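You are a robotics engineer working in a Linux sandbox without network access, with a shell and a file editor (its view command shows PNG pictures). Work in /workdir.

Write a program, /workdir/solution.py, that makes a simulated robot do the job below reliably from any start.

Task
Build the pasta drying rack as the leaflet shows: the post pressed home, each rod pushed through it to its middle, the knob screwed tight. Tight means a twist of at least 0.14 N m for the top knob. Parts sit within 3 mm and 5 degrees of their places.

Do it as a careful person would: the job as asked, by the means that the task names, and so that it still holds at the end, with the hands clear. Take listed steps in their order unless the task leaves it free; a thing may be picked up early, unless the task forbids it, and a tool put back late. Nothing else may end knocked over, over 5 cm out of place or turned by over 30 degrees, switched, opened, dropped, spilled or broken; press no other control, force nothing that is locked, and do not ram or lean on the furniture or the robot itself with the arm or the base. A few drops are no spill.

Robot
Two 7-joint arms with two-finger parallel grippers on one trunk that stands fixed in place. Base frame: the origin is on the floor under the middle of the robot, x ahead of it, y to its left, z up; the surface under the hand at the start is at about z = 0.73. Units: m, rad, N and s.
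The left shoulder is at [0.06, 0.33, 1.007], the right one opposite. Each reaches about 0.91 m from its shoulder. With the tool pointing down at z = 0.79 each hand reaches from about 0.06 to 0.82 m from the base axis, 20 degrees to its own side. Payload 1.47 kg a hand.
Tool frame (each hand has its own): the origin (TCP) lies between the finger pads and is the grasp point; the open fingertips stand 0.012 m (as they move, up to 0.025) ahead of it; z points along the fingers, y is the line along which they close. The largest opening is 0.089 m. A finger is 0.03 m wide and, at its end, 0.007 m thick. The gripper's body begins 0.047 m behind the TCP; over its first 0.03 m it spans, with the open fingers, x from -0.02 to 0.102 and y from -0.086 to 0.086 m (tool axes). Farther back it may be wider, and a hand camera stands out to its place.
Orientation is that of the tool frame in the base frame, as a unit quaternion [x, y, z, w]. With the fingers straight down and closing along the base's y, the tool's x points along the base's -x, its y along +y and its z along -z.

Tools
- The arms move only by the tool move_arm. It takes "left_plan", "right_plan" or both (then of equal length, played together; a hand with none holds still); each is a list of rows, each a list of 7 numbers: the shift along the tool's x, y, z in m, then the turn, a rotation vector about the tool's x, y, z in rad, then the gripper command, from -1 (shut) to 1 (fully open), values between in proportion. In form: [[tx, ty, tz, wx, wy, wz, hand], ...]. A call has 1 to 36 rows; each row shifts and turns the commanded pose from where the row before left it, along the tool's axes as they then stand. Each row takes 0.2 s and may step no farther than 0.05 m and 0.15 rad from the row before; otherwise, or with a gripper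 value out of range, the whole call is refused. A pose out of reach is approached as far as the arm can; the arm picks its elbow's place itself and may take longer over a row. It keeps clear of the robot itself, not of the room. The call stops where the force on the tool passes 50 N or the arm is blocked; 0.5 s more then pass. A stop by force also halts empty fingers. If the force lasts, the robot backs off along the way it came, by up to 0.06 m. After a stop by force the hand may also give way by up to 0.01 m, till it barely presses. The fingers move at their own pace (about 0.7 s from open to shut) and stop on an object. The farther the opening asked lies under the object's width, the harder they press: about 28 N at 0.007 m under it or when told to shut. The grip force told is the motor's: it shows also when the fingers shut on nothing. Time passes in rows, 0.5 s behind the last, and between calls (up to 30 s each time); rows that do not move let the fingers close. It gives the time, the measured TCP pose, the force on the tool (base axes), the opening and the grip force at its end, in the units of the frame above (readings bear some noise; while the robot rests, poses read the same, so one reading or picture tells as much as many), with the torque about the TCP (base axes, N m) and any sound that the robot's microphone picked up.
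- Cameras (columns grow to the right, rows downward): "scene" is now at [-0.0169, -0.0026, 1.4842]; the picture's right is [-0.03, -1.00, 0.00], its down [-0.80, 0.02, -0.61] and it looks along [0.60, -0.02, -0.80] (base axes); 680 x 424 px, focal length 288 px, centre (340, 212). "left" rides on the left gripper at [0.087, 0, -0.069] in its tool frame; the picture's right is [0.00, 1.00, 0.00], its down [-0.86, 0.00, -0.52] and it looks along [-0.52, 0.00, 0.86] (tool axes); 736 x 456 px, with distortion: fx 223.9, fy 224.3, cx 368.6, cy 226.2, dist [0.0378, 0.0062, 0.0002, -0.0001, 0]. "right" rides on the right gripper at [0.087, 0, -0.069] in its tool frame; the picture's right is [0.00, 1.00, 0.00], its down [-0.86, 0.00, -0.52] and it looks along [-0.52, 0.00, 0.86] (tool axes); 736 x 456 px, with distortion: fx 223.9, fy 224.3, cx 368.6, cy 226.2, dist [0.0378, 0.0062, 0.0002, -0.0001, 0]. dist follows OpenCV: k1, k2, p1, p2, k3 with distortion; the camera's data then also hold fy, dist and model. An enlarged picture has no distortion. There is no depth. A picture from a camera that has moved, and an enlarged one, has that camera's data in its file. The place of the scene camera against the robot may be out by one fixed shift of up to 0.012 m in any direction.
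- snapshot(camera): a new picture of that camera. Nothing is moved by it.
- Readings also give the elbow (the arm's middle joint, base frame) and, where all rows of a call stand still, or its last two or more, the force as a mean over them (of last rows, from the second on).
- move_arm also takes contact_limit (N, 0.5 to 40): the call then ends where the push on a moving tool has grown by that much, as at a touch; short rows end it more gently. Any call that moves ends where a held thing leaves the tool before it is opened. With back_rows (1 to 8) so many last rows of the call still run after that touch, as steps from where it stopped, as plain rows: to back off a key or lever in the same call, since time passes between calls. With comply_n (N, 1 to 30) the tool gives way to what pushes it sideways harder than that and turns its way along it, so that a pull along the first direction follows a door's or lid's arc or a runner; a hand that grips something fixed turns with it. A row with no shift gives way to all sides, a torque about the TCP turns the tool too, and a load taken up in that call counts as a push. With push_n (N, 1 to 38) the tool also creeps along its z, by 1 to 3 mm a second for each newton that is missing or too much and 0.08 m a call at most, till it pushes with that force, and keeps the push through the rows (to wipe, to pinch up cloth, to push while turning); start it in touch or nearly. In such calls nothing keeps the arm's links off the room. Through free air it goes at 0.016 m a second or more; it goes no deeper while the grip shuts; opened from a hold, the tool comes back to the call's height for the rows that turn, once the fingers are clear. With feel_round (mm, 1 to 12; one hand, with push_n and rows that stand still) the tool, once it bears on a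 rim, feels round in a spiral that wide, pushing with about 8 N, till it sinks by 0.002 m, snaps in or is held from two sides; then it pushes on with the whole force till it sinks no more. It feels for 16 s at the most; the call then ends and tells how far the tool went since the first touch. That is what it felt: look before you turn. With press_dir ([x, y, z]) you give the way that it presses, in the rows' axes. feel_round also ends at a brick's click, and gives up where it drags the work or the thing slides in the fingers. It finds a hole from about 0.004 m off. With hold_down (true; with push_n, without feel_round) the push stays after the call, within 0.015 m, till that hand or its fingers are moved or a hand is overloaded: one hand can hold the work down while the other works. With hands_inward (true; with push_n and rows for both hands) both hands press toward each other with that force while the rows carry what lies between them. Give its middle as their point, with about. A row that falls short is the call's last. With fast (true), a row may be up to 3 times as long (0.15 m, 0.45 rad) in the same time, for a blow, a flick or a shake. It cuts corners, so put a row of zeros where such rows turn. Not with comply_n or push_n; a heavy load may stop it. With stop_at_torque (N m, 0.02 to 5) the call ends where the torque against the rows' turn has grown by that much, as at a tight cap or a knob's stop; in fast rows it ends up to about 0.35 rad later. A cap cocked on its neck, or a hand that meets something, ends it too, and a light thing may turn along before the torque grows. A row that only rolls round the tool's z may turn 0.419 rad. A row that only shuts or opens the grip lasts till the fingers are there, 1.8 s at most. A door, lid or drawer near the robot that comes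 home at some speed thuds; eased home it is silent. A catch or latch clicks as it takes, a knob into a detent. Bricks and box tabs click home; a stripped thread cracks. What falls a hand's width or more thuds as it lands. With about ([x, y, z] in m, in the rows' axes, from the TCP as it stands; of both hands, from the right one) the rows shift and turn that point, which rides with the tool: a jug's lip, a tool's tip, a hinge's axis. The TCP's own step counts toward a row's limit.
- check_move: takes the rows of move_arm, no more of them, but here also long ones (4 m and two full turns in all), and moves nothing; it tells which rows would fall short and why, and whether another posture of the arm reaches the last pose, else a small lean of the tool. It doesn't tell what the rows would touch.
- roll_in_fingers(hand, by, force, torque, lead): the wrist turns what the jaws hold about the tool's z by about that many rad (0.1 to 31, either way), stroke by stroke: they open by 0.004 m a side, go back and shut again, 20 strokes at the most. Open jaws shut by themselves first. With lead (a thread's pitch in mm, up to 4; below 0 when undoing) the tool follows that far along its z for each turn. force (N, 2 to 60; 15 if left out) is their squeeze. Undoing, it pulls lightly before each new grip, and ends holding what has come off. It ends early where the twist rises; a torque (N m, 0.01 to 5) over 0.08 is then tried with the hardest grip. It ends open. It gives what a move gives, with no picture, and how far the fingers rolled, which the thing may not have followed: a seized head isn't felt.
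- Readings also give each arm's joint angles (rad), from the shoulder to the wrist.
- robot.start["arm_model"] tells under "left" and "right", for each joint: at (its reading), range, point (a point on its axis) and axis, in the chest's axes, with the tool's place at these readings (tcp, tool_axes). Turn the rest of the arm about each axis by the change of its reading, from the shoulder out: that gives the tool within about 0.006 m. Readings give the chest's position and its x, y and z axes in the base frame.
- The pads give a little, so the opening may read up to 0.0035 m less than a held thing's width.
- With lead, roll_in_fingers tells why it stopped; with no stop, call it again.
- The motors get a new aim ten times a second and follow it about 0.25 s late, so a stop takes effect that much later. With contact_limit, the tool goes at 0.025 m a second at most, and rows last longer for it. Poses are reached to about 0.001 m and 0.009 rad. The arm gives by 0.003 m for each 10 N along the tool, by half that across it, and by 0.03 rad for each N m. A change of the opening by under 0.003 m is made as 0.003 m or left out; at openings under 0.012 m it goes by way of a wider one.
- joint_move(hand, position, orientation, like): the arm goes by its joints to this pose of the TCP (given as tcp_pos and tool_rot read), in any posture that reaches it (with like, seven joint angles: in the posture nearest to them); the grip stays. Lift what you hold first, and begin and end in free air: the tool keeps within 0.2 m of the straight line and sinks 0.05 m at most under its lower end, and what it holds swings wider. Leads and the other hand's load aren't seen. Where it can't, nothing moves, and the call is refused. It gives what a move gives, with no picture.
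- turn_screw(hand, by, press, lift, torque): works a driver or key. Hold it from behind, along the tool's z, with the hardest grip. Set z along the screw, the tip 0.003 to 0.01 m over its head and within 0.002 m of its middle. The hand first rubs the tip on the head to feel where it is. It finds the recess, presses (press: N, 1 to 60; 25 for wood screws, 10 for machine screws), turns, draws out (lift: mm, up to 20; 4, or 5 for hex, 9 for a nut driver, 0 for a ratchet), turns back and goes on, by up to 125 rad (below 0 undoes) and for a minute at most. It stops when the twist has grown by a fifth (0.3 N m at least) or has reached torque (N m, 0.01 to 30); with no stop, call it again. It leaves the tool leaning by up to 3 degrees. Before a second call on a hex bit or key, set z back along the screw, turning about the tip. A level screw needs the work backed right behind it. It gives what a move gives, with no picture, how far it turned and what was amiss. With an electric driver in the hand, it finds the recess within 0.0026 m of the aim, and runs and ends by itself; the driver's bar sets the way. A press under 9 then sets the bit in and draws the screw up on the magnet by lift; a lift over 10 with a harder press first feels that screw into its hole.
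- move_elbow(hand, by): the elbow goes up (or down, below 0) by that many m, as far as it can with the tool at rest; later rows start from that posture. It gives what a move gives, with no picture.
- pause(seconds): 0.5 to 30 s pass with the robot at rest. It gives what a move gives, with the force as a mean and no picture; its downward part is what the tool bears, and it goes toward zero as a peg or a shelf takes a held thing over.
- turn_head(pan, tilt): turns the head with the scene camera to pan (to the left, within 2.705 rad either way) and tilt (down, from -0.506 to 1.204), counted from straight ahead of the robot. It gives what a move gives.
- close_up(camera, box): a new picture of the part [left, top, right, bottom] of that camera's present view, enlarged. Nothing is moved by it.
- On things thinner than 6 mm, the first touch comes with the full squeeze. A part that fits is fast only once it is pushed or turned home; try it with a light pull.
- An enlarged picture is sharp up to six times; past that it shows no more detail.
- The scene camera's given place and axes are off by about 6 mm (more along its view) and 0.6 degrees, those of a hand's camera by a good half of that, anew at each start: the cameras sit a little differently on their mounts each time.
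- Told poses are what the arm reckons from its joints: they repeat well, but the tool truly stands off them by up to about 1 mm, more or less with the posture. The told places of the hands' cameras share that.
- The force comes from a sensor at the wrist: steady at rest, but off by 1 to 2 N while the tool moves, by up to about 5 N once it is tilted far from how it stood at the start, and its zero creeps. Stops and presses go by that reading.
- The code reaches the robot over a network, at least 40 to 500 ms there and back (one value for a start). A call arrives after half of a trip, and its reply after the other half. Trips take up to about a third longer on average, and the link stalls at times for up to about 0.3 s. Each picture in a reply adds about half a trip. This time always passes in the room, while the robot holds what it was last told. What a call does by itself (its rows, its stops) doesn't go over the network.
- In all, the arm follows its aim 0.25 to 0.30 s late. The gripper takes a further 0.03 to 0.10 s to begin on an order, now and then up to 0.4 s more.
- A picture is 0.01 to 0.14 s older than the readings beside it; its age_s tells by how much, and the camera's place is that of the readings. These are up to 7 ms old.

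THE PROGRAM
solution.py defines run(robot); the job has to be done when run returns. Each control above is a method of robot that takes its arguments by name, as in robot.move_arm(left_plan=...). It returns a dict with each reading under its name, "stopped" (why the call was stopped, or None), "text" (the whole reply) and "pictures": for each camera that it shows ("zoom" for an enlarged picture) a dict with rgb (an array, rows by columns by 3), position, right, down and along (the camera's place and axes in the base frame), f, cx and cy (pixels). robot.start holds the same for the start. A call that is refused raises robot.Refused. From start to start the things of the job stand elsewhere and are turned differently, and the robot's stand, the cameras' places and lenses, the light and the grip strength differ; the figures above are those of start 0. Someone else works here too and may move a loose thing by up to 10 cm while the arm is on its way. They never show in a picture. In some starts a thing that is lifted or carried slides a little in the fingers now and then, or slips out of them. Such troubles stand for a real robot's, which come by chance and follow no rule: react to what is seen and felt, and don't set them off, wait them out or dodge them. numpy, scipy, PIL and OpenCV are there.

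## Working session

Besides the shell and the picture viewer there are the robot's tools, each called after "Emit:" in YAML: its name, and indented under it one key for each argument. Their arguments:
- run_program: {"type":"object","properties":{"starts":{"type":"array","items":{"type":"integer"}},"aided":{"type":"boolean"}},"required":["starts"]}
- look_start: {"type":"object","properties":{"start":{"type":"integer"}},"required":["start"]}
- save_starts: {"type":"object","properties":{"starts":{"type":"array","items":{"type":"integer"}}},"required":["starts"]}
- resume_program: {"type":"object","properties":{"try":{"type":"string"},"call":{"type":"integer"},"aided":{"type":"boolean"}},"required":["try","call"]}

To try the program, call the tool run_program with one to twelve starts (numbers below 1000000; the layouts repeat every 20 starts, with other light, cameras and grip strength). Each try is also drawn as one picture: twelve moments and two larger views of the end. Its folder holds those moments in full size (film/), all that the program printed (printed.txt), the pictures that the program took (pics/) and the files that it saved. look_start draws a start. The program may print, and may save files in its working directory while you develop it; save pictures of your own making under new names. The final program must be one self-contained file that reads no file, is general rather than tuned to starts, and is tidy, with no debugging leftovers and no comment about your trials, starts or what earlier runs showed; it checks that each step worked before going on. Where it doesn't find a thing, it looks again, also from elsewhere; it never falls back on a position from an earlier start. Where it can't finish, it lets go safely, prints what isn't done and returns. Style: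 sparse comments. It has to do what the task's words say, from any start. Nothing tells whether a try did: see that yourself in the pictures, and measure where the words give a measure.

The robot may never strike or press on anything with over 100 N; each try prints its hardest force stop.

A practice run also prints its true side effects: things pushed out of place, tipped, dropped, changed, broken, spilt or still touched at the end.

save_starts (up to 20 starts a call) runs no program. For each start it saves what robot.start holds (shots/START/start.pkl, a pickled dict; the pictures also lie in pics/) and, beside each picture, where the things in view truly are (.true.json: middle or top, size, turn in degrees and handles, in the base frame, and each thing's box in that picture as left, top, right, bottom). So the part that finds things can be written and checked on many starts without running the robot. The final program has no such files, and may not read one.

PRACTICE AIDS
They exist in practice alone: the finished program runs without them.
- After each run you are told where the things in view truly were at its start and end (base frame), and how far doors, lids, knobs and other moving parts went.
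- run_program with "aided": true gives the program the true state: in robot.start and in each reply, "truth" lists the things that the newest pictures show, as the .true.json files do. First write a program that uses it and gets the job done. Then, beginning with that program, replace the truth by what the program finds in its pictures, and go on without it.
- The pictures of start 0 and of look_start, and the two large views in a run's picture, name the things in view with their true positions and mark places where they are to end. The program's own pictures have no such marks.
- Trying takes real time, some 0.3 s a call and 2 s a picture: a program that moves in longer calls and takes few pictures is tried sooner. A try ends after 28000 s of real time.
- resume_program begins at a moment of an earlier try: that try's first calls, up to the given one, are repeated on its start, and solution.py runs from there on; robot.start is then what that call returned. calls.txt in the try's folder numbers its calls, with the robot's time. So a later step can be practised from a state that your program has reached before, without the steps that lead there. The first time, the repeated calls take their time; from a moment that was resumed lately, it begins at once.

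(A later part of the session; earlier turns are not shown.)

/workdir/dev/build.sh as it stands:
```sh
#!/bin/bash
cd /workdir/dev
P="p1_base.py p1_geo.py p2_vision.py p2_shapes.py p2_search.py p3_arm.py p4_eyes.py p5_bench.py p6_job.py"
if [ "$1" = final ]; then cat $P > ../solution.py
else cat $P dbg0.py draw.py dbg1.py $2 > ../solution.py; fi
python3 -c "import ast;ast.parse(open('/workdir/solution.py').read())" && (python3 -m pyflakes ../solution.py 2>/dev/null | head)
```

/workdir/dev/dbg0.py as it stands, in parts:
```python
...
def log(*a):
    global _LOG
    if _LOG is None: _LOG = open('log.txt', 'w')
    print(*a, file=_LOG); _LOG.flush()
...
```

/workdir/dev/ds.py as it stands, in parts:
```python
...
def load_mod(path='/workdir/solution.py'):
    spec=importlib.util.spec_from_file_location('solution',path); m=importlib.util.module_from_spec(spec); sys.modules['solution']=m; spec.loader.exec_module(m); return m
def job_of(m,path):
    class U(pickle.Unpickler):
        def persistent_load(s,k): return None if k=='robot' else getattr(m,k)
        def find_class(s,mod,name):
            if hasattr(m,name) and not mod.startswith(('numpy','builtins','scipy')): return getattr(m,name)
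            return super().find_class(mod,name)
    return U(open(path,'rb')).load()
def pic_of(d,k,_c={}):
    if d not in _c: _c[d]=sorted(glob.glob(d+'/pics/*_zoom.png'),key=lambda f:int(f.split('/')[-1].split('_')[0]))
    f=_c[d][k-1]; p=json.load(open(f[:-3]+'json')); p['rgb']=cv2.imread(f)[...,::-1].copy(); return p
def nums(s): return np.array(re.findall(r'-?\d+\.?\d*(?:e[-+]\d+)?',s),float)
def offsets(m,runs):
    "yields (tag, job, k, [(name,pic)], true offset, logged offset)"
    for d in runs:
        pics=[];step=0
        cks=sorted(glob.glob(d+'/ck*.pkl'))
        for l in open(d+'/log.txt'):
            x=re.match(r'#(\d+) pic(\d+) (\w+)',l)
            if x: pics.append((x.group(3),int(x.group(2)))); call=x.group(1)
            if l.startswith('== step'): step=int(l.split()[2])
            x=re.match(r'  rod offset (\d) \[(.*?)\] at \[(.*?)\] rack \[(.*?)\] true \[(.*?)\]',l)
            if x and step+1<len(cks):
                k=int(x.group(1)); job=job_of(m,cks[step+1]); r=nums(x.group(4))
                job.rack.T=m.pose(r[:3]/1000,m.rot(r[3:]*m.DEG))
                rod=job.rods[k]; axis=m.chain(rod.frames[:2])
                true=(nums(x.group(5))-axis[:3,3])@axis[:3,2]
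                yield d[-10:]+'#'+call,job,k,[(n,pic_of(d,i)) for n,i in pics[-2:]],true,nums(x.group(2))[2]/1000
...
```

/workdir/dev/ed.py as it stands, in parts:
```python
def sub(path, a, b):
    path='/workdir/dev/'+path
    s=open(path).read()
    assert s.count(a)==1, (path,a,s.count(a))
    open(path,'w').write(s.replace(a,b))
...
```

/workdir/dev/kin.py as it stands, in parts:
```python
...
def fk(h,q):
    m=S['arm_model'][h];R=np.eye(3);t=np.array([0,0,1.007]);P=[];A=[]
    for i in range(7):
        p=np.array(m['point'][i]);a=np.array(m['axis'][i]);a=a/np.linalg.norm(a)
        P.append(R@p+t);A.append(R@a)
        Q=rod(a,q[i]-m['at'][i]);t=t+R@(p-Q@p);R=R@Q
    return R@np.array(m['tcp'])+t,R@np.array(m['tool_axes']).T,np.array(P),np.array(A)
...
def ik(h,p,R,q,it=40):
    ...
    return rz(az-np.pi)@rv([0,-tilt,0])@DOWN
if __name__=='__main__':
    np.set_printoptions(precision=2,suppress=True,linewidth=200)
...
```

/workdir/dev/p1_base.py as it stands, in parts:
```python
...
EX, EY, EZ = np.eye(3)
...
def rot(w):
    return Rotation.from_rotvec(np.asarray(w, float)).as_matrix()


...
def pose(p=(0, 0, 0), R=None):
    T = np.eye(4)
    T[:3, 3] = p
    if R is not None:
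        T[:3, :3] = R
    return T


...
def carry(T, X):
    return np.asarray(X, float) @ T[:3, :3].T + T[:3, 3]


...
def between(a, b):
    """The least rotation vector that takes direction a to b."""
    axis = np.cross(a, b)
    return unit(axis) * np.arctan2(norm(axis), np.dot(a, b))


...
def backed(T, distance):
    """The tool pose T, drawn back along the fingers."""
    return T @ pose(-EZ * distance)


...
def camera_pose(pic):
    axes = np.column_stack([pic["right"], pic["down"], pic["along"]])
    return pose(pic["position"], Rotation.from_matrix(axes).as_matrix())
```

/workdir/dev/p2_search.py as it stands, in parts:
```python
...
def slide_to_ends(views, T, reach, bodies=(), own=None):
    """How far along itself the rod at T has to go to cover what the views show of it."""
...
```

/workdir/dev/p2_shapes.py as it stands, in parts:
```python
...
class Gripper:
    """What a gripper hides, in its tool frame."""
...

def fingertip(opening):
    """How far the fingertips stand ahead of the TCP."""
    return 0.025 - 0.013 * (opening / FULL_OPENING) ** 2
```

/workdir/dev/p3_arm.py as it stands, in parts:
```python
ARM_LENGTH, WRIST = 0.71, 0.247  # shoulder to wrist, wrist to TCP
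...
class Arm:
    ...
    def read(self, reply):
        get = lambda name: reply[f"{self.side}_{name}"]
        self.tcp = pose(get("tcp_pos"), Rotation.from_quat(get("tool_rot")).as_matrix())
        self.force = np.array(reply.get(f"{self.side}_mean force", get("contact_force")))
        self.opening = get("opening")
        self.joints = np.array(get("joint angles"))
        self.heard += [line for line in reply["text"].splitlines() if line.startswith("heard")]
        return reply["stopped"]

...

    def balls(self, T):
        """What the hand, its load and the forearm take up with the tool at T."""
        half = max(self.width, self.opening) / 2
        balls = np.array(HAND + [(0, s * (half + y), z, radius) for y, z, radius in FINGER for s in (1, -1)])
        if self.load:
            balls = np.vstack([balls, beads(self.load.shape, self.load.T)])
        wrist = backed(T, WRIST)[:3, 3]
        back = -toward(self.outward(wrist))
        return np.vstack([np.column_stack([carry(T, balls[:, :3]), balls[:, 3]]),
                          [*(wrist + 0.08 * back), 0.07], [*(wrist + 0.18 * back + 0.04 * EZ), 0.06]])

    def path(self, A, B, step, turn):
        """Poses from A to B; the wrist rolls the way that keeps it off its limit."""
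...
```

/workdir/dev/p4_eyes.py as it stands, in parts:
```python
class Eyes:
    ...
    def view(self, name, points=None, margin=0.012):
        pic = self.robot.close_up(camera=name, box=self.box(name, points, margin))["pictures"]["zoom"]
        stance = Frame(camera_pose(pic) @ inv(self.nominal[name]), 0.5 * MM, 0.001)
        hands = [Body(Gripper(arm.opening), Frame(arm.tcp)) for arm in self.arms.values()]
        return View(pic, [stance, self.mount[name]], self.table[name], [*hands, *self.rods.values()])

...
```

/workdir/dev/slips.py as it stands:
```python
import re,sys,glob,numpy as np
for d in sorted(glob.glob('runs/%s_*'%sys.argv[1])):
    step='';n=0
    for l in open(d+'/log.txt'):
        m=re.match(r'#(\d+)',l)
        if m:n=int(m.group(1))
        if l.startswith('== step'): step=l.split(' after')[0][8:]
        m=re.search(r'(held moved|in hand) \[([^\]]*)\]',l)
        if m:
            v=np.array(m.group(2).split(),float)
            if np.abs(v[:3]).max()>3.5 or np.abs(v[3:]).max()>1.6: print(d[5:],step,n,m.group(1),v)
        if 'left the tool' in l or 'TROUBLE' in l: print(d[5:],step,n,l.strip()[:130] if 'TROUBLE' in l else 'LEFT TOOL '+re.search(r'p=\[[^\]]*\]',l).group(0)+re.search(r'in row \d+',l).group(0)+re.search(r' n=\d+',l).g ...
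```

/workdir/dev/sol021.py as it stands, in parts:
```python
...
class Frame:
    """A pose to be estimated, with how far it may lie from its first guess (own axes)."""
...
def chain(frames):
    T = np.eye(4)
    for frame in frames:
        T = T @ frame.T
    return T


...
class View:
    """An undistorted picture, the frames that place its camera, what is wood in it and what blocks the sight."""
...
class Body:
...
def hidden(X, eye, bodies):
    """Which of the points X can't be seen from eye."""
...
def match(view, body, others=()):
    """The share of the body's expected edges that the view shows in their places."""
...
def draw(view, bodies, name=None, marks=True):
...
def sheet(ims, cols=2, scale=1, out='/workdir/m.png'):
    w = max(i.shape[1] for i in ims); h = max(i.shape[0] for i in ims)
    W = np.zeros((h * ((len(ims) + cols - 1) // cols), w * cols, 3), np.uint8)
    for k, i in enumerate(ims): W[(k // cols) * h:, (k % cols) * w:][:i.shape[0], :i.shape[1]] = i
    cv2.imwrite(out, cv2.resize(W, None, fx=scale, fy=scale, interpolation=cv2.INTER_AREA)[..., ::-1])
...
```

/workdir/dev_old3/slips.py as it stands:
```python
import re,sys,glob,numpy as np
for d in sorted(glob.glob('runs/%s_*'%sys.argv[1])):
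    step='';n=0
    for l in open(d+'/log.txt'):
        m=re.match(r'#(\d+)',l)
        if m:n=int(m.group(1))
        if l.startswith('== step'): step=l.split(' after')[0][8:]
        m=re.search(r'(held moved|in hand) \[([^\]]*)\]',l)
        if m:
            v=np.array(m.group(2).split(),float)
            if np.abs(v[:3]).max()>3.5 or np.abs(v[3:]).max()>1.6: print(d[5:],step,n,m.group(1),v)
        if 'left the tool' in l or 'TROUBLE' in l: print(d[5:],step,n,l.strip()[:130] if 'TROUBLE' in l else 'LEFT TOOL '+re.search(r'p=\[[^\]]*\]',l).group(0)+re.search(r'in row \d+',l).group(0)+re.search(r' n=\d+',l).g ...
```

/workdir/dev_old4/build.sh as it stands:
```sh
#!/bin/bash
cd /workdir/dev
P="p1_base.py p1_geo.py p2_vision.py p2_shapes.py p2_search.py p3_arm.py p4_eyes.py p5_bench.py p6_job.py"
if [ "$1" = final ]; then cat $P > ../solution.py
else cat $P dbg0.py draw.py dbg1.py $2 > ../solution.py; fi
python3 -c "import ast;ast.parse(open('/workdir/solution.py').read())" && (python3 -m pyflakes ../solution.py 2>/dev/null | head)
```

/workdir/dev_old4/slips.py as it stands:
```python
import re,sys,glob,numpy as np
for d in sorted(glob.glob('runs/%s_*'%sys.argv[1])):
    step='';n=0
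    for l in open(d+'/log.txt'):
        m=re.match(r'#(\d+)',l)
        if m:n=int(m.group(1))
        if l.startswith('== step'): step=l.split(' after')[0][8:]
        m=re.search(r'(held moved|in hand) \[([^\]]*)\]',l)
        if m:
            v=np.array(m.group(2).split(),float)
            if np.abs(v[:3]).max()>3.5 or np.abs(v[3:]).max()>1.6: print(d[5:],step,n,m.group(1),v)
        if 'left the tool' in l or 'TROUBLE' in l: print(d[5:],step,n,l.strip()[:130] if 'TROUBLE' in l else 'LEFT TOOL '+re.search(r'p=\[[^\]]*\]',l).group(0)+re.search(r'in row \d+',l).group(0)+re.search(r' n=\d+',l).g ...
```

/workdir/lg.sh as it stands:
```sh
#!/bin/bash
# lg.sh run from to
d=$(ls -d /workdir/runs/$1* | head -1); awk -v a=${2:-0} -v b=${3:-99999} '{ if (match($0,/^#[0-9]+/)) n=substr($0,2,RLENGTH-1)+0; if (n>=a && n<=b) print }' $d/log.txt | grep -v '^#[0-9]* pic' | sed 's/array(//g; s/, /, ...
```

View /workdir/m.png

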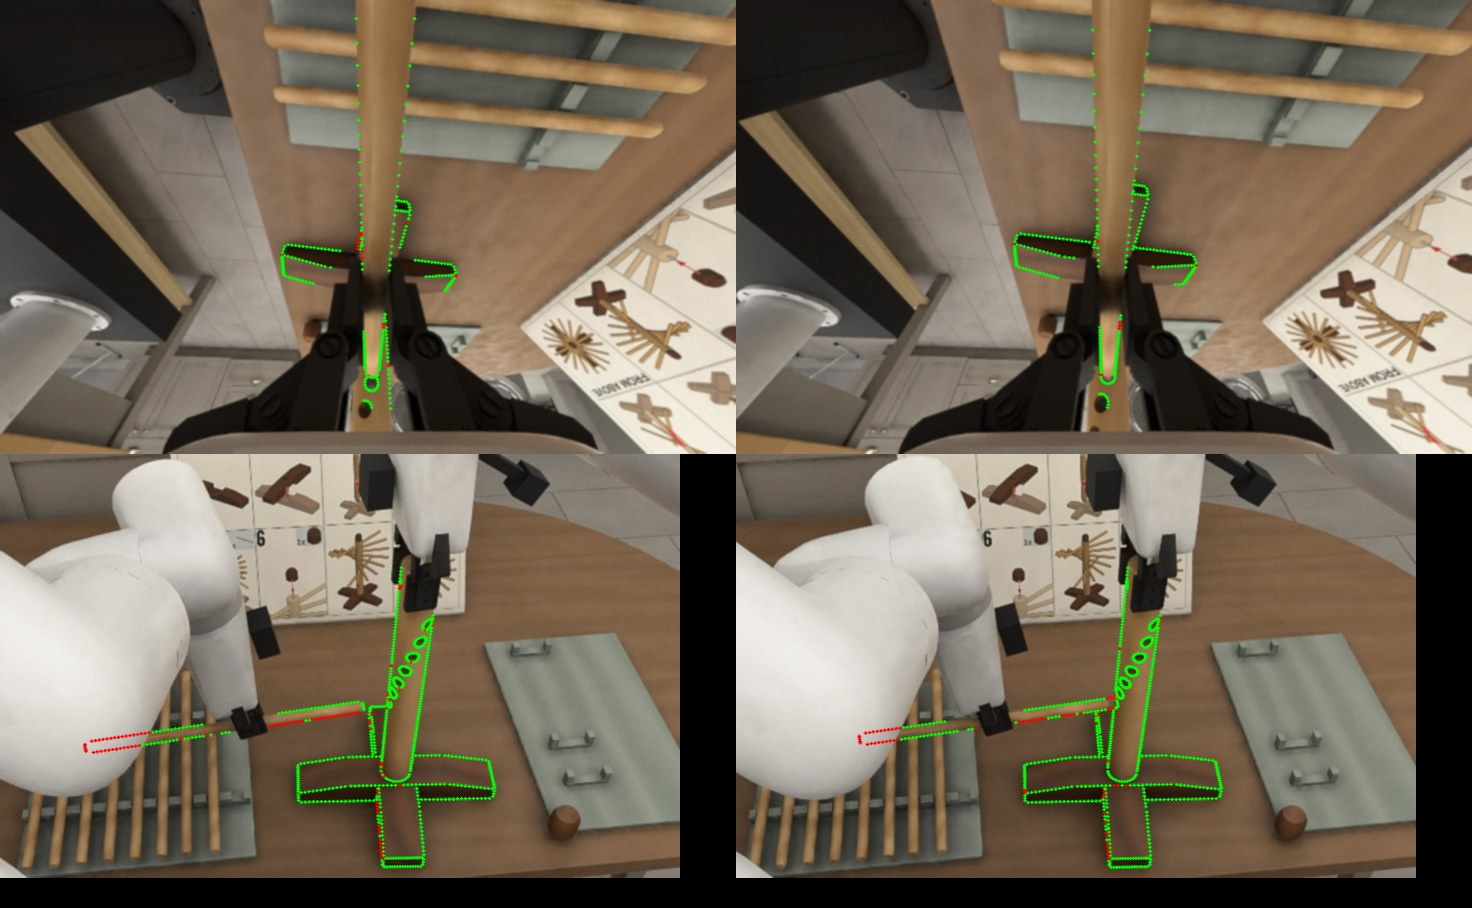

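```bash
cd /workdir; python3 dev/slips.py 026; grep -n "== step 15" runs/026_start52/log.txt; cat runs/026_start52/printed.txt | head -20; n=$(grep "== step 15" runs/026_start52/log.txt | sed 's/.*after call \([0-9]*\).*/\1/'); ./lg.sh 026_start52 $n $((n+32)) 300
```

```text
026_start40 0 lay the lower foot 25 in hand [-4.66 -1.67  0.51  0.32 -0.73  0.25]
026_start40 0 lay the lower foot 71 TROUBLE in calibrate the lower foot moved while it was looked at
026_start40 0 lay the lower foot 93 in hand [ 9.89  3.31  0.19  0.88  2.03 -0.35]
026_start40 0 lay the lower foot 139 TROUBLE in calibrate the lower foot moved while it was looked at
026_start40 0 lay the lower foot 204 TROUBLE in calibrate the lower foot moved while it was looked at
026_start40 0 lay the lower foot 271 TROUBLE in calibrate the lower foot moved while it was looked at
026_start40 0 lay the lower foot 337 TROUBLE in calibrate the lower foot moved while it was looked at
026_start40 0 lay the lower foot 402 TROUBLE in calibrate the lower foot moved while it was looked at
026_start40 0 lay the lower foot 468 TROUBLE in calibrate the lower foot moved while it was looked at
026_start43 0 lay the lower foot 26 in hand [-1.52 -5.62 -0.19  0.75 -0.85 -0.89]
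026_start43 6 rod 3 280 held moved [0.29 0.16 6.28 0.03 0.03 0.02]
026_start46 1 fit the cross foot 88 in hand [-0.17 -0.39 -1.92 -0.05  2.24  0.05]
026_start46 2 stand the post in the feet 119 in hand [-0.16 -2.98 -0.69 -0.47  0.13  2.85]
026_start46 9 rod 6 440 held moved [-0.09 -3.14 -0.72  9.03 -0.01  0.01]
026_start47 2 stand the post in the feet 118 in hand [ -1.57 -17.66  -2.42  -5.73   0.43   2.09]
026_start47 5 rod 2 229 held moved [-0.11 -1.36 -0.81  3.94 -0.11 -0.01]
026_start50 5 rod 2 232 held moved [ 0.52  0.57  8.77  0.32 -0.03  0.04]
026_start50 5 rod 2 236 held moved [ 0.03 -0.31 -8.18 -0.26  0.03  0.  ]
026_start52 2 stand the post in the feet 120 in hand [ 0.46 -2.59  0.15 -1.2   0.01  1.63]
026_start52 6 rod 3 281 held moved [-0.08 -0.04  6.31  0.42 -0.02 -0.01]
026_start52 12 rod 9 557 held moved [ 0.05 -1.96  1.11  4.53  0.07  0.01]
026_start52 15 screw the knob tight 615 LEFT TOOL p=[0.4893, -0.3185, 1.1247]in row 18 n=30
026_start52 15 screw the knob tight 615 TROUBLE in travel the right hand fell short by 0.252 m (stopped in row 18 (right hand): the held thing left the tool; the commande
026_start52 15 screw the knob tight 643 TROUBLE in pick no knob could be picked up
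026_start52 15 screw the knob tight 671 TROUBLE in pick no knob could be picked up
026_start52 15 screw the knob tight 700 TROUBLE in pick no knob could be picked up
026_start52 15 screw the knob tight 727 TROUBLE in pick no knob could be picked up
026_start52 15 screw the knob tight 753 TROUBLE in pick no knob could be picked up
026_start52 15 screw the knob tight 781 TROUBLE in pick no knob could be picked up
026_start53 0 lay the lower foot 160 TROUBLE in pick no lower foot could be picked up
026_start53 0 lay the lower foot 314 TROUBLE in pick no lower foot could be picked up
026_start53 0 lay the lower foot 468 TROUBLE in pick no lower foot could be picked up
026_start53 0 lay the lower foot 665 TROUBLE in pick no lower foot could be picked up
026_start53 0 lay the lower foot 857 TROUBLE in pick no lower foot could be picked up
026_start53 0 lay the lower foot 1018 TROUBLE in pick no lower foot could be picked up
026_start53 0 lay the lower foot 1209 TROUBLE in pick no lower foot could be picked up
026_start56 0 lay the lower foot 25 in hand [ 0.67 -5.26 -1.06 -0.83 -0.23  0.22]
026_start56 4 rod 1 199 held moved [-1.600e-01  7.000e-02 -2.996e+01 -1.700e-01 -1.200e-01 -2.000e-02]
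026_start56 4 rod 1 207 TROUBLE in rod_offset the rod is not where it was left
026_start56 4 rod 1 233 TROUBLE in rod_offset the rod is not where it was left
026_start56 4 rod 1 256 TROUBLE in rod_offset the rod is not where it was left
026_start56 4 rod 1 282 TROUBLE in rod_offset the rod is not where it was left
026_start56 4 rod 1 306 TROUBLE in rod_offset the rod is not where it was left
026_start56 4 rod 1 331 TROUBLE in rod_offset the rod is not where it was left
026_start56 4 rod 1 356 TROUBLE in rod_offset the rod is not where it was left
026_start57 5 rod 2 226 held moved [-0.39  0.31 12.86  0.25  0.07 -0.04]
026_start57 5 rod 2 230 held moved [  0.32  -0.36 -13.65   0.03  -0.03   0.03]
026_start58 0 lay the lower foot 70 TROUBLE in calibrate the lower foot moved while it was looked at
026_start58 0 lay the lower foot 134 TROUBLE in calibrate the lower foot moved while it was looked at
026_start58 0 lay the lower foot 198 TROUBLE in calibrate the lower foot moved while it was looked at
026_start58 0 lay the lower foot 219 LEFT TOOL p=[0.466, -0.1205, 0.844]in row 6 n=10
026_start58 0 lay the lower foot 219 TROUBLE in travel the right hand fell short by 0.036 m (stopped in row 6 (right hand): the held thing left the tool; the commanded
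026_start58 0 lay the lower foot 248 LEFT TOOL p=[0.4734, -0.1181, 0.7852]in row 1 n=12
026_start58 0 lay the lower foot 289 TROUBLE in calibrate the lower foot moved while it was looked at
026_start58 0 lay the lower foot 355 TROUBLE in calibrate the lower foot moved while it was looked at
026_start58 0 lay the lower foot 419 TROUBLE in calibrate the lower foot moved while it was looked at
882:== step 15 screw the knob tight after call 599 cpu 62 wall 1846
screw the knob tight: the right hand fell short by 0.252 m (stopped in row 18 (right hand): the held thing left the tool; the commanded pose is now the measured one)
screw the knob tight: no knob could be picked up
screw the knob tight: no knob could be picked up
screw the knob tight: no knob could be picked up
screw the knob tight: no knob could be picked up
screw the knob tight: no knob could be picked up
screw the knob tight: no knob could be picked up
not done: screw the knob tight, look the rack over
 find rack [544.84 -73.23 729.97 -0.02 -0. 15.94]
 d075 rack [[0.84,0.93,0.81]]
== step 15 screw the knob tight after call 599 cpu 62 wall 1846
 recognise knob far [ 0.4738 -0.3795 0.752 ] axis [ 0. -0. 1.] share 0.90
 d076
 recognise knob far [0.3574 0.158 0.7481] axis [-0.36 -0.2 0.91] share 0.50
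 d077
 recognise knob far [0.3588 0.1244 0.7503] axis [-0.27 -0.23 0.93] share 0.56
 d078
 route right len 0.18 top 1.03 room 0.109
#605 check ok 1
#606 t=1029.9 R n=6 p=[0.45,-0.3768,0.878] F=[0.4,0.1,0.0] T=[-0.04,0.03,0.0] op=0.0493/0.1 q=[1.2,-0.2,-1.3,2.4,-0.2,1.0,0.2] ey=-0.39 
 recognise knob hand [ 0.4747 -0.3787 0.7528] axis [0. 0. 1.] share 0.90
 d079
 examine knob ([ 474.73,-378.76, 737.81, -0.17, 0.06, -0. ]),[ 0.4747,-0.3787, 0.7528]))
 route right len 0.04 top 0.87 room 0.112
#609 check ok 2
#610 t=1032.5 R n=3 p=[0.4744,-0.3792,0.8373] F=[0.3,-0.1,0.0] T=[-0.01,0.02,-0.02] op=0.0493/0.1 q=[1.2,0.2,-1.3,2.4,0.2,0.7,-0.2] ey=-0.29 
#612 t=1036.4 R n=5 contact_limit=6 p=[0.4742,-0.3785,0.7676] F=[0.4,-0.4,0.0] T=[0.04,0.03,-0.01] op=0.0493/0.1 q=[0.9,0.4,-0.9,2.4,0.6,0.6,-0.4] ey=-0.25 
#613 t=1037.8 R n=1 p=[0.4741,-0.3786,0.7678] F=[0.41,-0.42,0.16] T=[0.02,0.01,-0.01] op=0.0328/27.1 q=[0.9,0.4,-0.9,2.4,0.6,0.6,-0.4] ey=-0.25 
 take True [ 474.81 -378.72 767.72 179.68 -10.55 0.04]
 d080 take [[0.9],[0.93]]
 held [ 0.85 0.19 30.07 179.25 -10.96 -0.32]
 route right len 0.66 top 1.13 room 0.033
#614 check ok 6
#615 t=1042.6 R n=30 p=[0.4893,-0.3185,1.1247] F=[0.4,-0.4,0.3] T=[0.02,0.04,-0.01] op=0.0/15.9 q=[1.1,-0.3,-0.9,1.7,-0.2,1.6,0.4] ey=-0.39 ['heard: thud,thud','stopped in row 18 (right hand): the held thing left the tool; the commanded pose is now the measured one']
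 TROUBLE in travel the right hand fell short by 0.252 m (stopped in row 18 (right hand): the held thing left the tool; the commanded pose is now the measured one)
#616 t=1043.8 pause L n=0 seconds=0.5 p=[0.3896,0.45,1.0504] F=[0.68,-0.17,-0.25] T=[0.02,0.11,0.02] op=0.0103/0.1 q=[0.8,-0.7,-0.8,2.2,-0.5,1.5,0.2] ey=0.48 
#616 t=1043.8 pause R n=0 seconds=0.5 p=[0.4893,-0.3185,1.1247] F=[0.41,-0.16,0.18] T=[-0.01,0.05,-0.01] op=0.0/15.8 q=[1.1,-0.3,-0.9,1.7,-0.2,1.6,0.4] ey=-0.39 
#617 t=1045.0 pause L n=0 seconds=0.5 p=[0.3896,0.45,1.0504] F=[0.7,-0.14,-0.24] T=[0.02,0.11,0.02] op=0.0103/0.1 q=[0.8,-0.7,-0.8,2.2,-0.5,1.5,0.2] ey=0.48 
#617 t=1045.0 pause R n=0 seconds=0.5 p=[0.4893,-0.3185,1.1247] F=[0.42,-0.17,0.2] T=[0.0,0.05,-0.01] op=0.0/16.1 q=[1.1,-0.3,-0.9,1.7,-0.2,1.6,0.4] ey=-0.39 
#618 t=1046.2 R n=1 p=[0.4893,-0.3184,1.1247] F=[0.39,-0.15,0.21] T=[-0.02,0.04,-0.01] op=0.02/0.0 q=[1.1,-0.3,-0.9,1.7,-0.2,1.6,0.4] ey=-0.39 
#619 t=1047.4 R n=2 p=[0.4892,-0.3181,1.1849] F=[0.5,0.1,-0.2] T=[-0.05,0.06,-0.01] op=0.02/0.0 q=[1.1,-0.2,-0.9,1.5,-0.1,1.7,0.4] ey=-0.36 
 route right len 0.20 top 1.18 room 0.156
 route right len 0.25 top 1.18 room 0.162
#620 check ok 2
#621 t=1049.7 R n=6 p=[0.3898,-0.45,1.0497] F=[0.3,-0.4,0.2] T=[0.02,0.02,-0.02] op=0.02/0.0 q=[0.9,-0.8,-0.8,2.2,-0.6,1.5,0.2] ey=-0.49 
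 find rack [544.98 -73.23 729.95 -0.02 0.01 15.9 ]
 d081 rack [[0.84,0.93,0.79]]
 recognise knob far [0.3633 0.1257 0.7426] axis [-0.3 -0.18 0.94] share 0.54
 d082
 recognise knob far [0.3591 0.1585 0.7453] axis [-0.35 -0.13 0.93] share 0.53
 d083
 route right len 0.71 top 1.05 room 0.057
#627 check ok 6
#628 t=1058.8 R n=22 p=[0.3417,0.113,0.8655] F=[0.3,0.0,0.1] T=[-0.02,0.0,-0.02] op=0.0488/0.2 q=[1.3,0.4,-0.3,1.9,0.2,1.0,0.3] ey=-0.19 
#629 t=1060.0 R n=2 p=[0.3418,0.1139,0.8677] F=[0.4,-0.1,0.1] T=[-0.02,0.03,-0.03] op=0.0488/0.1 q=[1.3,0.4,-0.3,1.9,0.2,1.0,0.3] ey=-0.19 
 examine knob None
 route right len 0.03 top 0.87 room 0.067
#631 check ok 1
```

View /workdir/runs/026_start52/film.png

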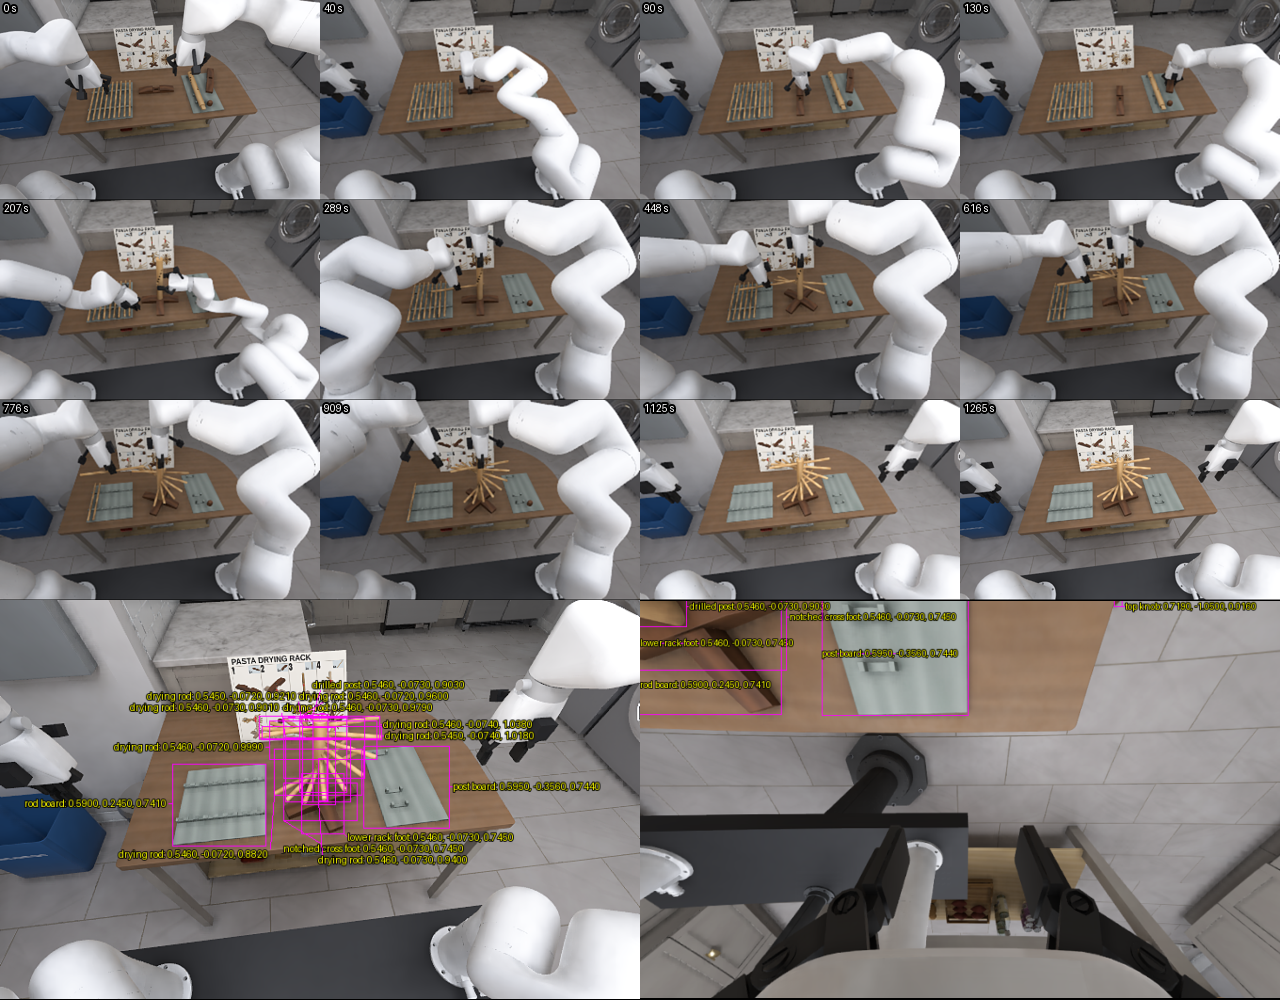

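```bash
cd /workdir; cp -r dev dev_old5; cat dev/kin.py | head -40; cat dev/draw.py; head -c 1500 runs/026_start56/calls.txt; echo; cat runs/026_start56/pics/$(ls runs/026_start56/pics | grep json | sed -n 20p); python3 - <<'E'
import pickle
s=pickle.load(open('shots/16/start.pkl','rb'))
print(s['arm_model']['left']); print([k for k in s])
E
```

```text
import numpy as np,pickle
from scipy.spatial.transform import Rotation as Rot
from scipy.optimize import least_squares
def rv(w): return Rot.from_rotvec(np.asarray(w,float)).as_matrix()
def logr(R): return Rot.from_matrix(R).as_rotvec()
def rz(a): return rv([0,0,a])
DOWN=np.diag([-1.,1,-1])
S=pickle.load(open('/workdir/shots/0/start.pkl','rb'))
def rod(a,t):
    K=np.array([[0,-a[2],a[1]],[a[2],0,-a[0]],[-a[1],a[0],0]])
    return np.eye(3)+np.sin(t)*K+(1-np.cos(t))*K@K
def fk(h,q):
    m=S['arm_model'][h];R=np.eye(3);t=np.array([0,0,1.007]);P=[];A=[]
    for i in range(7):
        p=np.array(m['point'][i]);a=np.array(m['axis'][i]);a=a/np.linalg.norm(a)
        P.append(R@p+t);A.append(R@a)
        Q=rod(a,q[i]-m['at'][i]);t=t+R@(p-Q@p);R=R@Q
    return R@np.array(m['tcp'])+t,R@np.array(m['tool_axes']).T,np.array(P),np.array(A)
RNG=np.array(S['arm_model']['left']['range'])
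def ik(h,p,R,q,it=40):
    q=np.array(q,float)
    for k in range(it):
        t,Q,P,A=fk(h,q)
        e=np.r_[p-t,0.3*logr(R@Q.T)]
        if np.linalg.norm(e)<1e-4: break
        J=np.vstack([np.cross(A,t-P).T,0.3*A.T])
        d=J.T@np.linalg.solve(J@J.T+1e-4*np.eye(6),e)
        q+=d*min(1,0.5/np.abs(d).max())
    else: return None
    q=(q-RNG.mean(1)+np.pi)%(2*np.pi)-np.pi+RNG.mean(1)
    return q
def margin(q): return np.minimum(q-RNG[:,0],RNG[:,1]-q).min()
def sols(h,p,R,n=60,seed=0):
    rs=np.random.RandomState(seed);out=[]
    for i in range(n):
        q=ik(h,np.array(p),R,rs.uniform(RNG[:,0],RNG[:,1]))
        if q is not None and margin(q)>0: out.append(q)
    return out
def tool(az,tilt):
    # az: azimuth of the camera side; tilt>0: fingers point away from the camera side
def draw(view, bodies, name=None, marks=True):
    im = np.clip(view.rgb, 0, 255).astype(np.uint8).copy()
    for body in bodies:
        e = find_edges(view, body, bodies + view.clutter, 0.7 * MM, False)
        if not e: continue
        r, X, uv, d = residuals(view, body, e)
        ok = (np.abs(r) < np.hypot(1.0, 0.5 * MM * e['scale'])) & (e['weight'] > 0.3)
        for p, o in zip(uv, ok):
            cv2.circle(im, (int(round(p[0] * 8)), int(round(p[1] * 8))), 8, (0, 255, 0) if o else (255, 0, 0), -1, cv2.LINE_AA, 3)
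    if name: cv2.imwrite(name, im[..., ::-1], [cv2.IMWRITE_JPEG_QUALITY, 88])
    return im
def sheet(ims, cols=2, scale=1, out='/workdir/m.png'):
    w = max(i.shape[1] for i in ims); h = max(i.shape[0] for i in ims)
    W = np.zeros((h * ((len(ims) + cols - 1) // cols), w * cols, 3), np.uint8)
    for k, i in enumerate(ims): W[(k // cols) * h:, (k % cols) * w:][:i.shape[0], :i.shape[1]] = i
    cv2.imwrite(out, cv2.resize(W, None, fx=scale, fy=scale, interpolation=cv2.INTER_AREA)[..., ::-1])
def six(T): return np.round(np.r_[T[:3, 3] * 1000, rotvec(T[:3, :3]) / DEG], 2)
1 0.2 s check_move
2 6.2 s move_arm
3 8.2 s joint_move
4 8.3 s check_move
5 13.9 s move_arm
6 15.2 s joint_move
7 15.3 s close_up
8 16.4 s close_up
9 17.7 s close_up
10 19.0 s close_up
11 19.2 s close_up
12 20.4 s close_up
13 21.6 s close_up
14 22.9 s check_move
15 26.7 s move_arm
16 26.8 s close_up
17 28.0 s close_up
18 28.9 s check_move
19 30.4 s move_arm
20 30.4 s close_up
21 34.1 s move_arm
22 36.0 s move_arm
23 36.1 s check_move
24 42.2 s move_arm
25 42.2 s close_up
26 43.4 s move_arm
27 45.5 s move_arm
28 46.8 s move_arm
29 47.8 s move_arm
30 47.9 s check_move
31 52.0 s move_arm
32 53.2 s joint_move
33 53.5 s check_move
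34 58.3 s move_arm
35 58.4 s close_up
36 58.6 s check_move
37 60.4 s move_arm
38 60.5 s close_up
39 60.6 s check_move
40 64.0 s move_arm
41 64.1 s close_up
42 64.3 s check_move
43 67.5 s move_arm
44 67.6 s close_up
45 67.8 s check_move
46 69.8 s move_arm
47 69.9 s close_up
48 70.1 s check_move
49 75.7 s move_arm
50 78.0 s joint_move
51 78.1 s check_move
52 82.1 s move_arm
53 82.1 s close_up
54 82.3 s check_move
55 84.3 s move_arm
56 84.4 s close_up
57 84.5 s check_move
58 87.8 s move_arm
59 87.8 s close_up
60 88.0 s check_move
61 91.3 s move_arm
62 92.3 s move_arm
63 92.4 s close_up
64 92.6 s check_move
65 94.5 s move_arm
66 94.6 s close_up
67 94.8 s check_move
68 99.2 s move_arm
69 101.7 s joint_move
70 101.8 s close_up
71 102.5 s close_up
72 103.6 s close_up
73 103.8 s close_up
74 104.9 s close_up
75 105.1 s check_move
76 107.0 s move_arm
77 107.2 s cl
{"position": [0.5599, -0.0923, 0.8999], "right": [0.9441, 0.3297, -0.0022], "down": [0.2538, -0.7225, 0.6432], "along": [0.2105, -0.6078, -0.7657], "f": 382.6, "cx": 429.3, "cy": 370.3, "age_s": 0.024}{'at': [1.81392, -0.54088, -1.30603, 2.02877, -0.54088, 1.30847, -2.43735], 'range': [[-3.05433, 3.05433], [-2.02458, 2.05949], [-3.05433, 3.05433], [-0.05236, 3.15905], [-3.05433, 3.05433], [-1.65806, 3.10669], [-3.05433, 3.05433]], 'point': [[0.06, 0.33, 0.0], [0.06, 0.33, 0.0], [0.0963, 0.4764, 0.2512], [0.1427, 0.4528, 0.2583], [0.4339, 0.2581, 0.2341], [0.4339, 0.2581, 0.2341], [0.492, 0.2089, 0.1372]], 'axis': [[0.0, 0.0, -1.0], [0.9706, -0.2408, 0.0], [-0.124, -0.4997, -0.8573], [0.4533, 0.74, -0.4969], [-0.737, 0.6247, 0.2581], [0.6467, 0.7627, 0.0006], [-0.0014, 0.0004, 1.0]], 'slides': [False, False, False, False, False, False, False], 'tcp': [0.4922, 0.2089, -0.0126], 'tool_axes': [[-1.0, -0.001, -0.0014], [-0.001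, 1.0, -0.0004], [0.0014, -0.0004, -1.0]]}
['stopped', 'text', 't', 'left_tcp_pos', 'left_tool_rot', 'left_contact_force', 'left_wrist_torque', 'left_opening', 'left_finger_force', 'left_joint angles', 'left_elbow', 'right_tcp_pos', 'right_tool_rot', 'right_contact_force', 'right_wrist_torque', 'right_opening', 'right_finger_force', 'right_joint angles', 'right_elbow', 'chest position', 'chest axes', 'head pan, tilt', 'pictures', 'arm_model']
```

```bash
cd /workdir; python3 - <<'E'
import sys; sys.path.insert(0,'dev')
from ed import *
sub('dev/p2_shapes.py','''def fingertip(opening):''','''class Link:
    """What a link of an arm hides, z along it."""
    wood, radius = None, 0.065

    def __init__(self, length):
        self.length = length
        self.box = np.array([[0, 0, 0], [0, 0, length]]) + [[-self.radius], [self.radius]]

    def inside(self, P):
        return norm(P - EZ * np.clip(P[..., 2:], 0, self.length), axis=-1) < self.radius


def fingertip(opening):''')
sub('dev/p3_arm.py','''        self.joints = np.array(get("joint angles"))
''','''        self.joints, self.elbow = np.array(get("joint angles")), np.array(get("elbow"))
''')
sub('dev/p3_arm.py','''    def balls(self, T):''','''    def bodies(self):
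        """What the arm hides from a camera."""
        ends = self.shoulder, self.elbow, backed(self.tcp, WRIST)[:3, 3]
        links = [Body(Link(norm(b - a)), Frame(pose(a, rot(between(EZ, b - a))))) for a, b in zip(ends, ends[1:])]
        return [Body(Gripper(self.opening), Frame(self.tcp)), *links]

    def balls(self, T):''')
sub('dev/p4_eyes.py','''        hands = [Body(Gripper(arm.opening), Frame(arm.tcp)) for arm in self.arms.values()]
        return View(pic, [stance, self.mount[name]], self.table[name], [*hands, *self.rods.values()])''','''        robot = [body for arm in self.arms.values() for body in arm.bodies()]
        return View(pic, [stance, self.mount[name]], self.table[name], [*robot, *self.rods.values()])''')
E
cat dev/ed.py; dev/build.sh dev
cat > dev/t10.py <<'E'
# offline: replays the rod sightings of enter_rod with arm links as blockers
from ds import *
import kin
m=load_mod()
def arm_state(job,side,line,tcp=None):
    arm=job.left if side=='left' else job.right
    q=nums(re.search(r'q=\[(.*?)\]',line).group(1)); p=nums(re.search(r'p=\[(.*?)\]',line).group(1))
    t,R,P,A=kin.fk(side,q)
    if tcp is None: tcp=m.pose(p,R)
    q2=kin.ik(side,tcp[:3,3],tcp[:3,:3],q)
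    P=kin.fk(side,q if q2 is None else q2)[2]
    arm.tcp=tcp; arm.elbow=P[3]; arm.opening=float(re.search(r'op=([\d.]+)',line).group(1))
def sights(runs):
    for d in runs:
        pics=[];step=0;last={};held=None
        cks=sorted(glob.glob(d+'/ck*.pkl'))
        for l in open(d+'/log.txt'):
            x=re.match(r'#(\d+) pic(\d+) (\w+)',l)
            if x: pics.append((x.group(3),int(x.group(2)))); call=x.group(1)
            x=re.match(r'#\d+ t=[\d.]+ \w* ?([LR]) n=',l)
            if x: last[x.group(1)]=l
            if l.startswith('== step'): step=int(l.split()[2])
            if l.startswith('  held '):
                r=nums(l); held=m.pose(r[:3]/1000,m.rot(r[3:]*m.DEG)); first=True
            x=re.match(r'  sight: held moved \[(.*?)\] rack \[(.*?)\]',l)
            if x and 4<=step<=12:
                job=job_of(m,cks[step]); r=nums(x.group(2)); job.rack.T=m.pose(r[:3]/1000,m.rot(r[3:]*m.DEG))
                ps=[(n,pic_of(d,i)) for n,i in pics[-3:]]
                arm_state(job,'left',last['L'],m.camera_pose(ps[0][1])@m.inv(job.eyes.nominal['left'])); arm_state(job,'right',last['R'])
                r=nums(x.group(1)); D=m.pose(r[:3]/1000,m.rot(r[3:]*m.DEG))
                yield d[-10:]+'#'+call,job,step-4,first,ps,held,D
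                first=False
                held=held@D
def views_of(job,ps,links=True):
    e=job.eyes
    robot=[b for a in job.arms for b in (a.bodies() if links else a.bodies()[:1])]
    return [m.View(p,[m.Frame(m.camera_pose(p)@m.inv(e.nominal[n]),0.5*m.MM,0.001),e.mount[n]],e.table[n],[*robot,*job.rods.values()]) for n,p in ps]
if __name__=='__main__':
    ims=[]
    for tag,job,k,first,ps,held,D in sights(sorted(glob.glob('/workdir/runs/026_*'))):
        T=job.left.tcp@held@D@m.pose(-m.EZ*D[2,3]*(abs(D[2,3])>0.004))
        out=[]
        for links in (False,True):
            vs=views_of(job,ps,links)
            out.append([round(1000*(e+m.slide_to_ends(vs,T@m.pose(m.EZ*e),0.03,job.built))) for e in (0,0.01,-0.01)])
        if np.abs(out).max()>3:
            print(tag,k,first,'logged %.1f'%(D[2,3]*1000),out)
            v=vs[2]; im=m.draw(v,[m.Body(m.ROD,m.Frame(T))])
            uu,vv=np.meshgrid(np.arange(0,v.size[0],8),np.arange(0,v.size[1],8)); C=m.chain(v.frames)
            X=m.carry(C,np.c_[(uu.ravel()-v.centre[0])/v.f,(vv.ravel()-v.centre[1])/v.f,np.ones(uu.size)]*1.0)
            h=m.hidden(X,C[:3,3],v.clutter[:6])
            for a,b in zip(uu.ravel()[h],vv.ravel()[h]): cv2.circle(im,(int(a),int(b)),1,(0,0,255),-1)
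            cv2.putText(im,tag,(5,20),0,0.7,(255,0,0),2); ims.append(im)
    m.sheet(ims[:12],3,0.75)
E
cd dev && time python3 t10.py
```

```text
def sub(path, a, b):
    path='/workdir/dev/'+path
    s=open(path).read()
    assert s.count(a)==1, (path,a,s.count(a))
    open(path,'w').write(s.replace(a,b))
def cut(path, start, end, new):
    path='/workdir/dev/'+path
    s=open(path).read()
    assert s.count(start)==1,(start,s.count(start))
    i=s.index(start); j=s.index(end,i+1)
    open(path,'w').write(s[:i]+new+s[j:])Traceback (most recent call last):
  File "<stdin>", line 3, in <module>
  File "/workdir/dev/ed.py", line 3, in sub
    s=open(path).read()
      ~~~~^^^^^^
FileNotFoundError: [Errno 2] No such file or directory: '/workdir/dev/dev/p2_shapes.py'
Traceback (most recent call last):
  File "/workdir/dev/t10.py", line 44, in <module>
    vs=views_of(job,ps,links)
  File "/workdir/dev/t10.py", line 36, in views_of
    robot=[b for a in job.arms for b in (a.bodies() if links else a.bodies()[:1])]
                                                                  ^^^^^^^^
AttributeError: 'Arm' object has no attribute 'bodies'

real	0m0.991s
user	0m0.841s
sys	0m0.159s
```

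```bash
cd /workdir; python3 - <<'E'
import sys; sys.path.insert(0,'dev')
from ed import *
sub('p2_shapes.py','''def fingertip(opening):''','''class Link:
    """What a link of an arm hides, z along it."""
    wood, radius = None, 0.065

    def __init__(self, length):
        self.length = length
        self.box = np.array([[0, 0, 0], [0, 0, length]]) + [[-self.radius], [self.radius]]

    def inside(self, P):
        return norm(P - EZ * np.clip(P[..., 2:], 0, self.length), axis=-1) < self.radius


def fingertip(opening):''')
sub('p3_arm.py','''        self.joints = np.array(get("joint angles"))
''','''        self.joints, self.elbow = np.array(get("joint angles")), np.array(get("elbow"))
''')
sub('p3_arm.py','''    def balls(self, T):''','''    def bodies(self):
        """What the arm hides from a camera."""
        ends = self.shoulder, self.elbow, backed(self.tcp, WRIST)[:3, 3]
        links = [Body(Link(norm(b - a)), Frame(pose(a, rot(between(EZ, b - a))))) for a, b in zip(ends, ends[1:])]
        return [Body(Gripper(self.opening), Frame(self.tcp)), *links]

    def balls(self, T):''')
sub('p4_eyes.py','''        hands = [Body(Gripper(arm.opening), Frame(arm.tcp)) for arm in self.arms.values()]
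        return View(pic, [stance, self.mount[name]], self.table[name], [*hands, *self.rods.values()])''','''        robot = [body for arm in self.arms.values() for body in arm.bodies()]
        return View(pic, [stance, self.mount[name]], self.table[name], [*robot, *self.rods.values()])''')
E
dev/build.sh dev; cd dev && time python3 t10.py
```

```text
26_start41#224 1 False logged 0.3 [[1, 10, 9], [1, 10, 9]]
26_start46#230 1 True logged -1.5 [[0, 14, 14], [0, 14, 14]]
26_start46#234 1 False logged 0.3 [[6, 8, 6], [6, 8, 6]]
26_start46#285 2 False logged -0.3 [[0, 10, 9], [0, 10, 9]]
26_start47#233 1 False logged 0.3 [[1, 12, 2], [1, 12, 2]]
26_start50#232 1 True logged 8.8 [[1, 9, 8], [1, 9, 8]]
26_start50#236 1 False logged -8.2 [[-7, -7, -8], [-7, -7, -8]]
26_start52#277 2 True logged 0.1 [[1, 10, 1], [1, 10, 1]]
26_start52#281 2 False logged 6.3 [[1, 6, 1], [1, 6, 1]]
26_start52#376 4 False logged 0.2 [[0, 10, 0], [0, 10, 0]]
26_start56#195 0 True logged 0.8 [[1, 1, -40], [2, 2, 2]]
26_start56#199 0 False logged -30.0 [[-30, -20, -40], [3, 3, 3]]
26_start57#226 1 True logged 12.9 [[13, 13, 13], [13, 13, 13]]
26_start57#230 1 False logged -13.7 [[-13, -13, -13], [-13, -13, -13]]
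real	0m29.931s
user	0m28.441s
sys	0m0.573s
```

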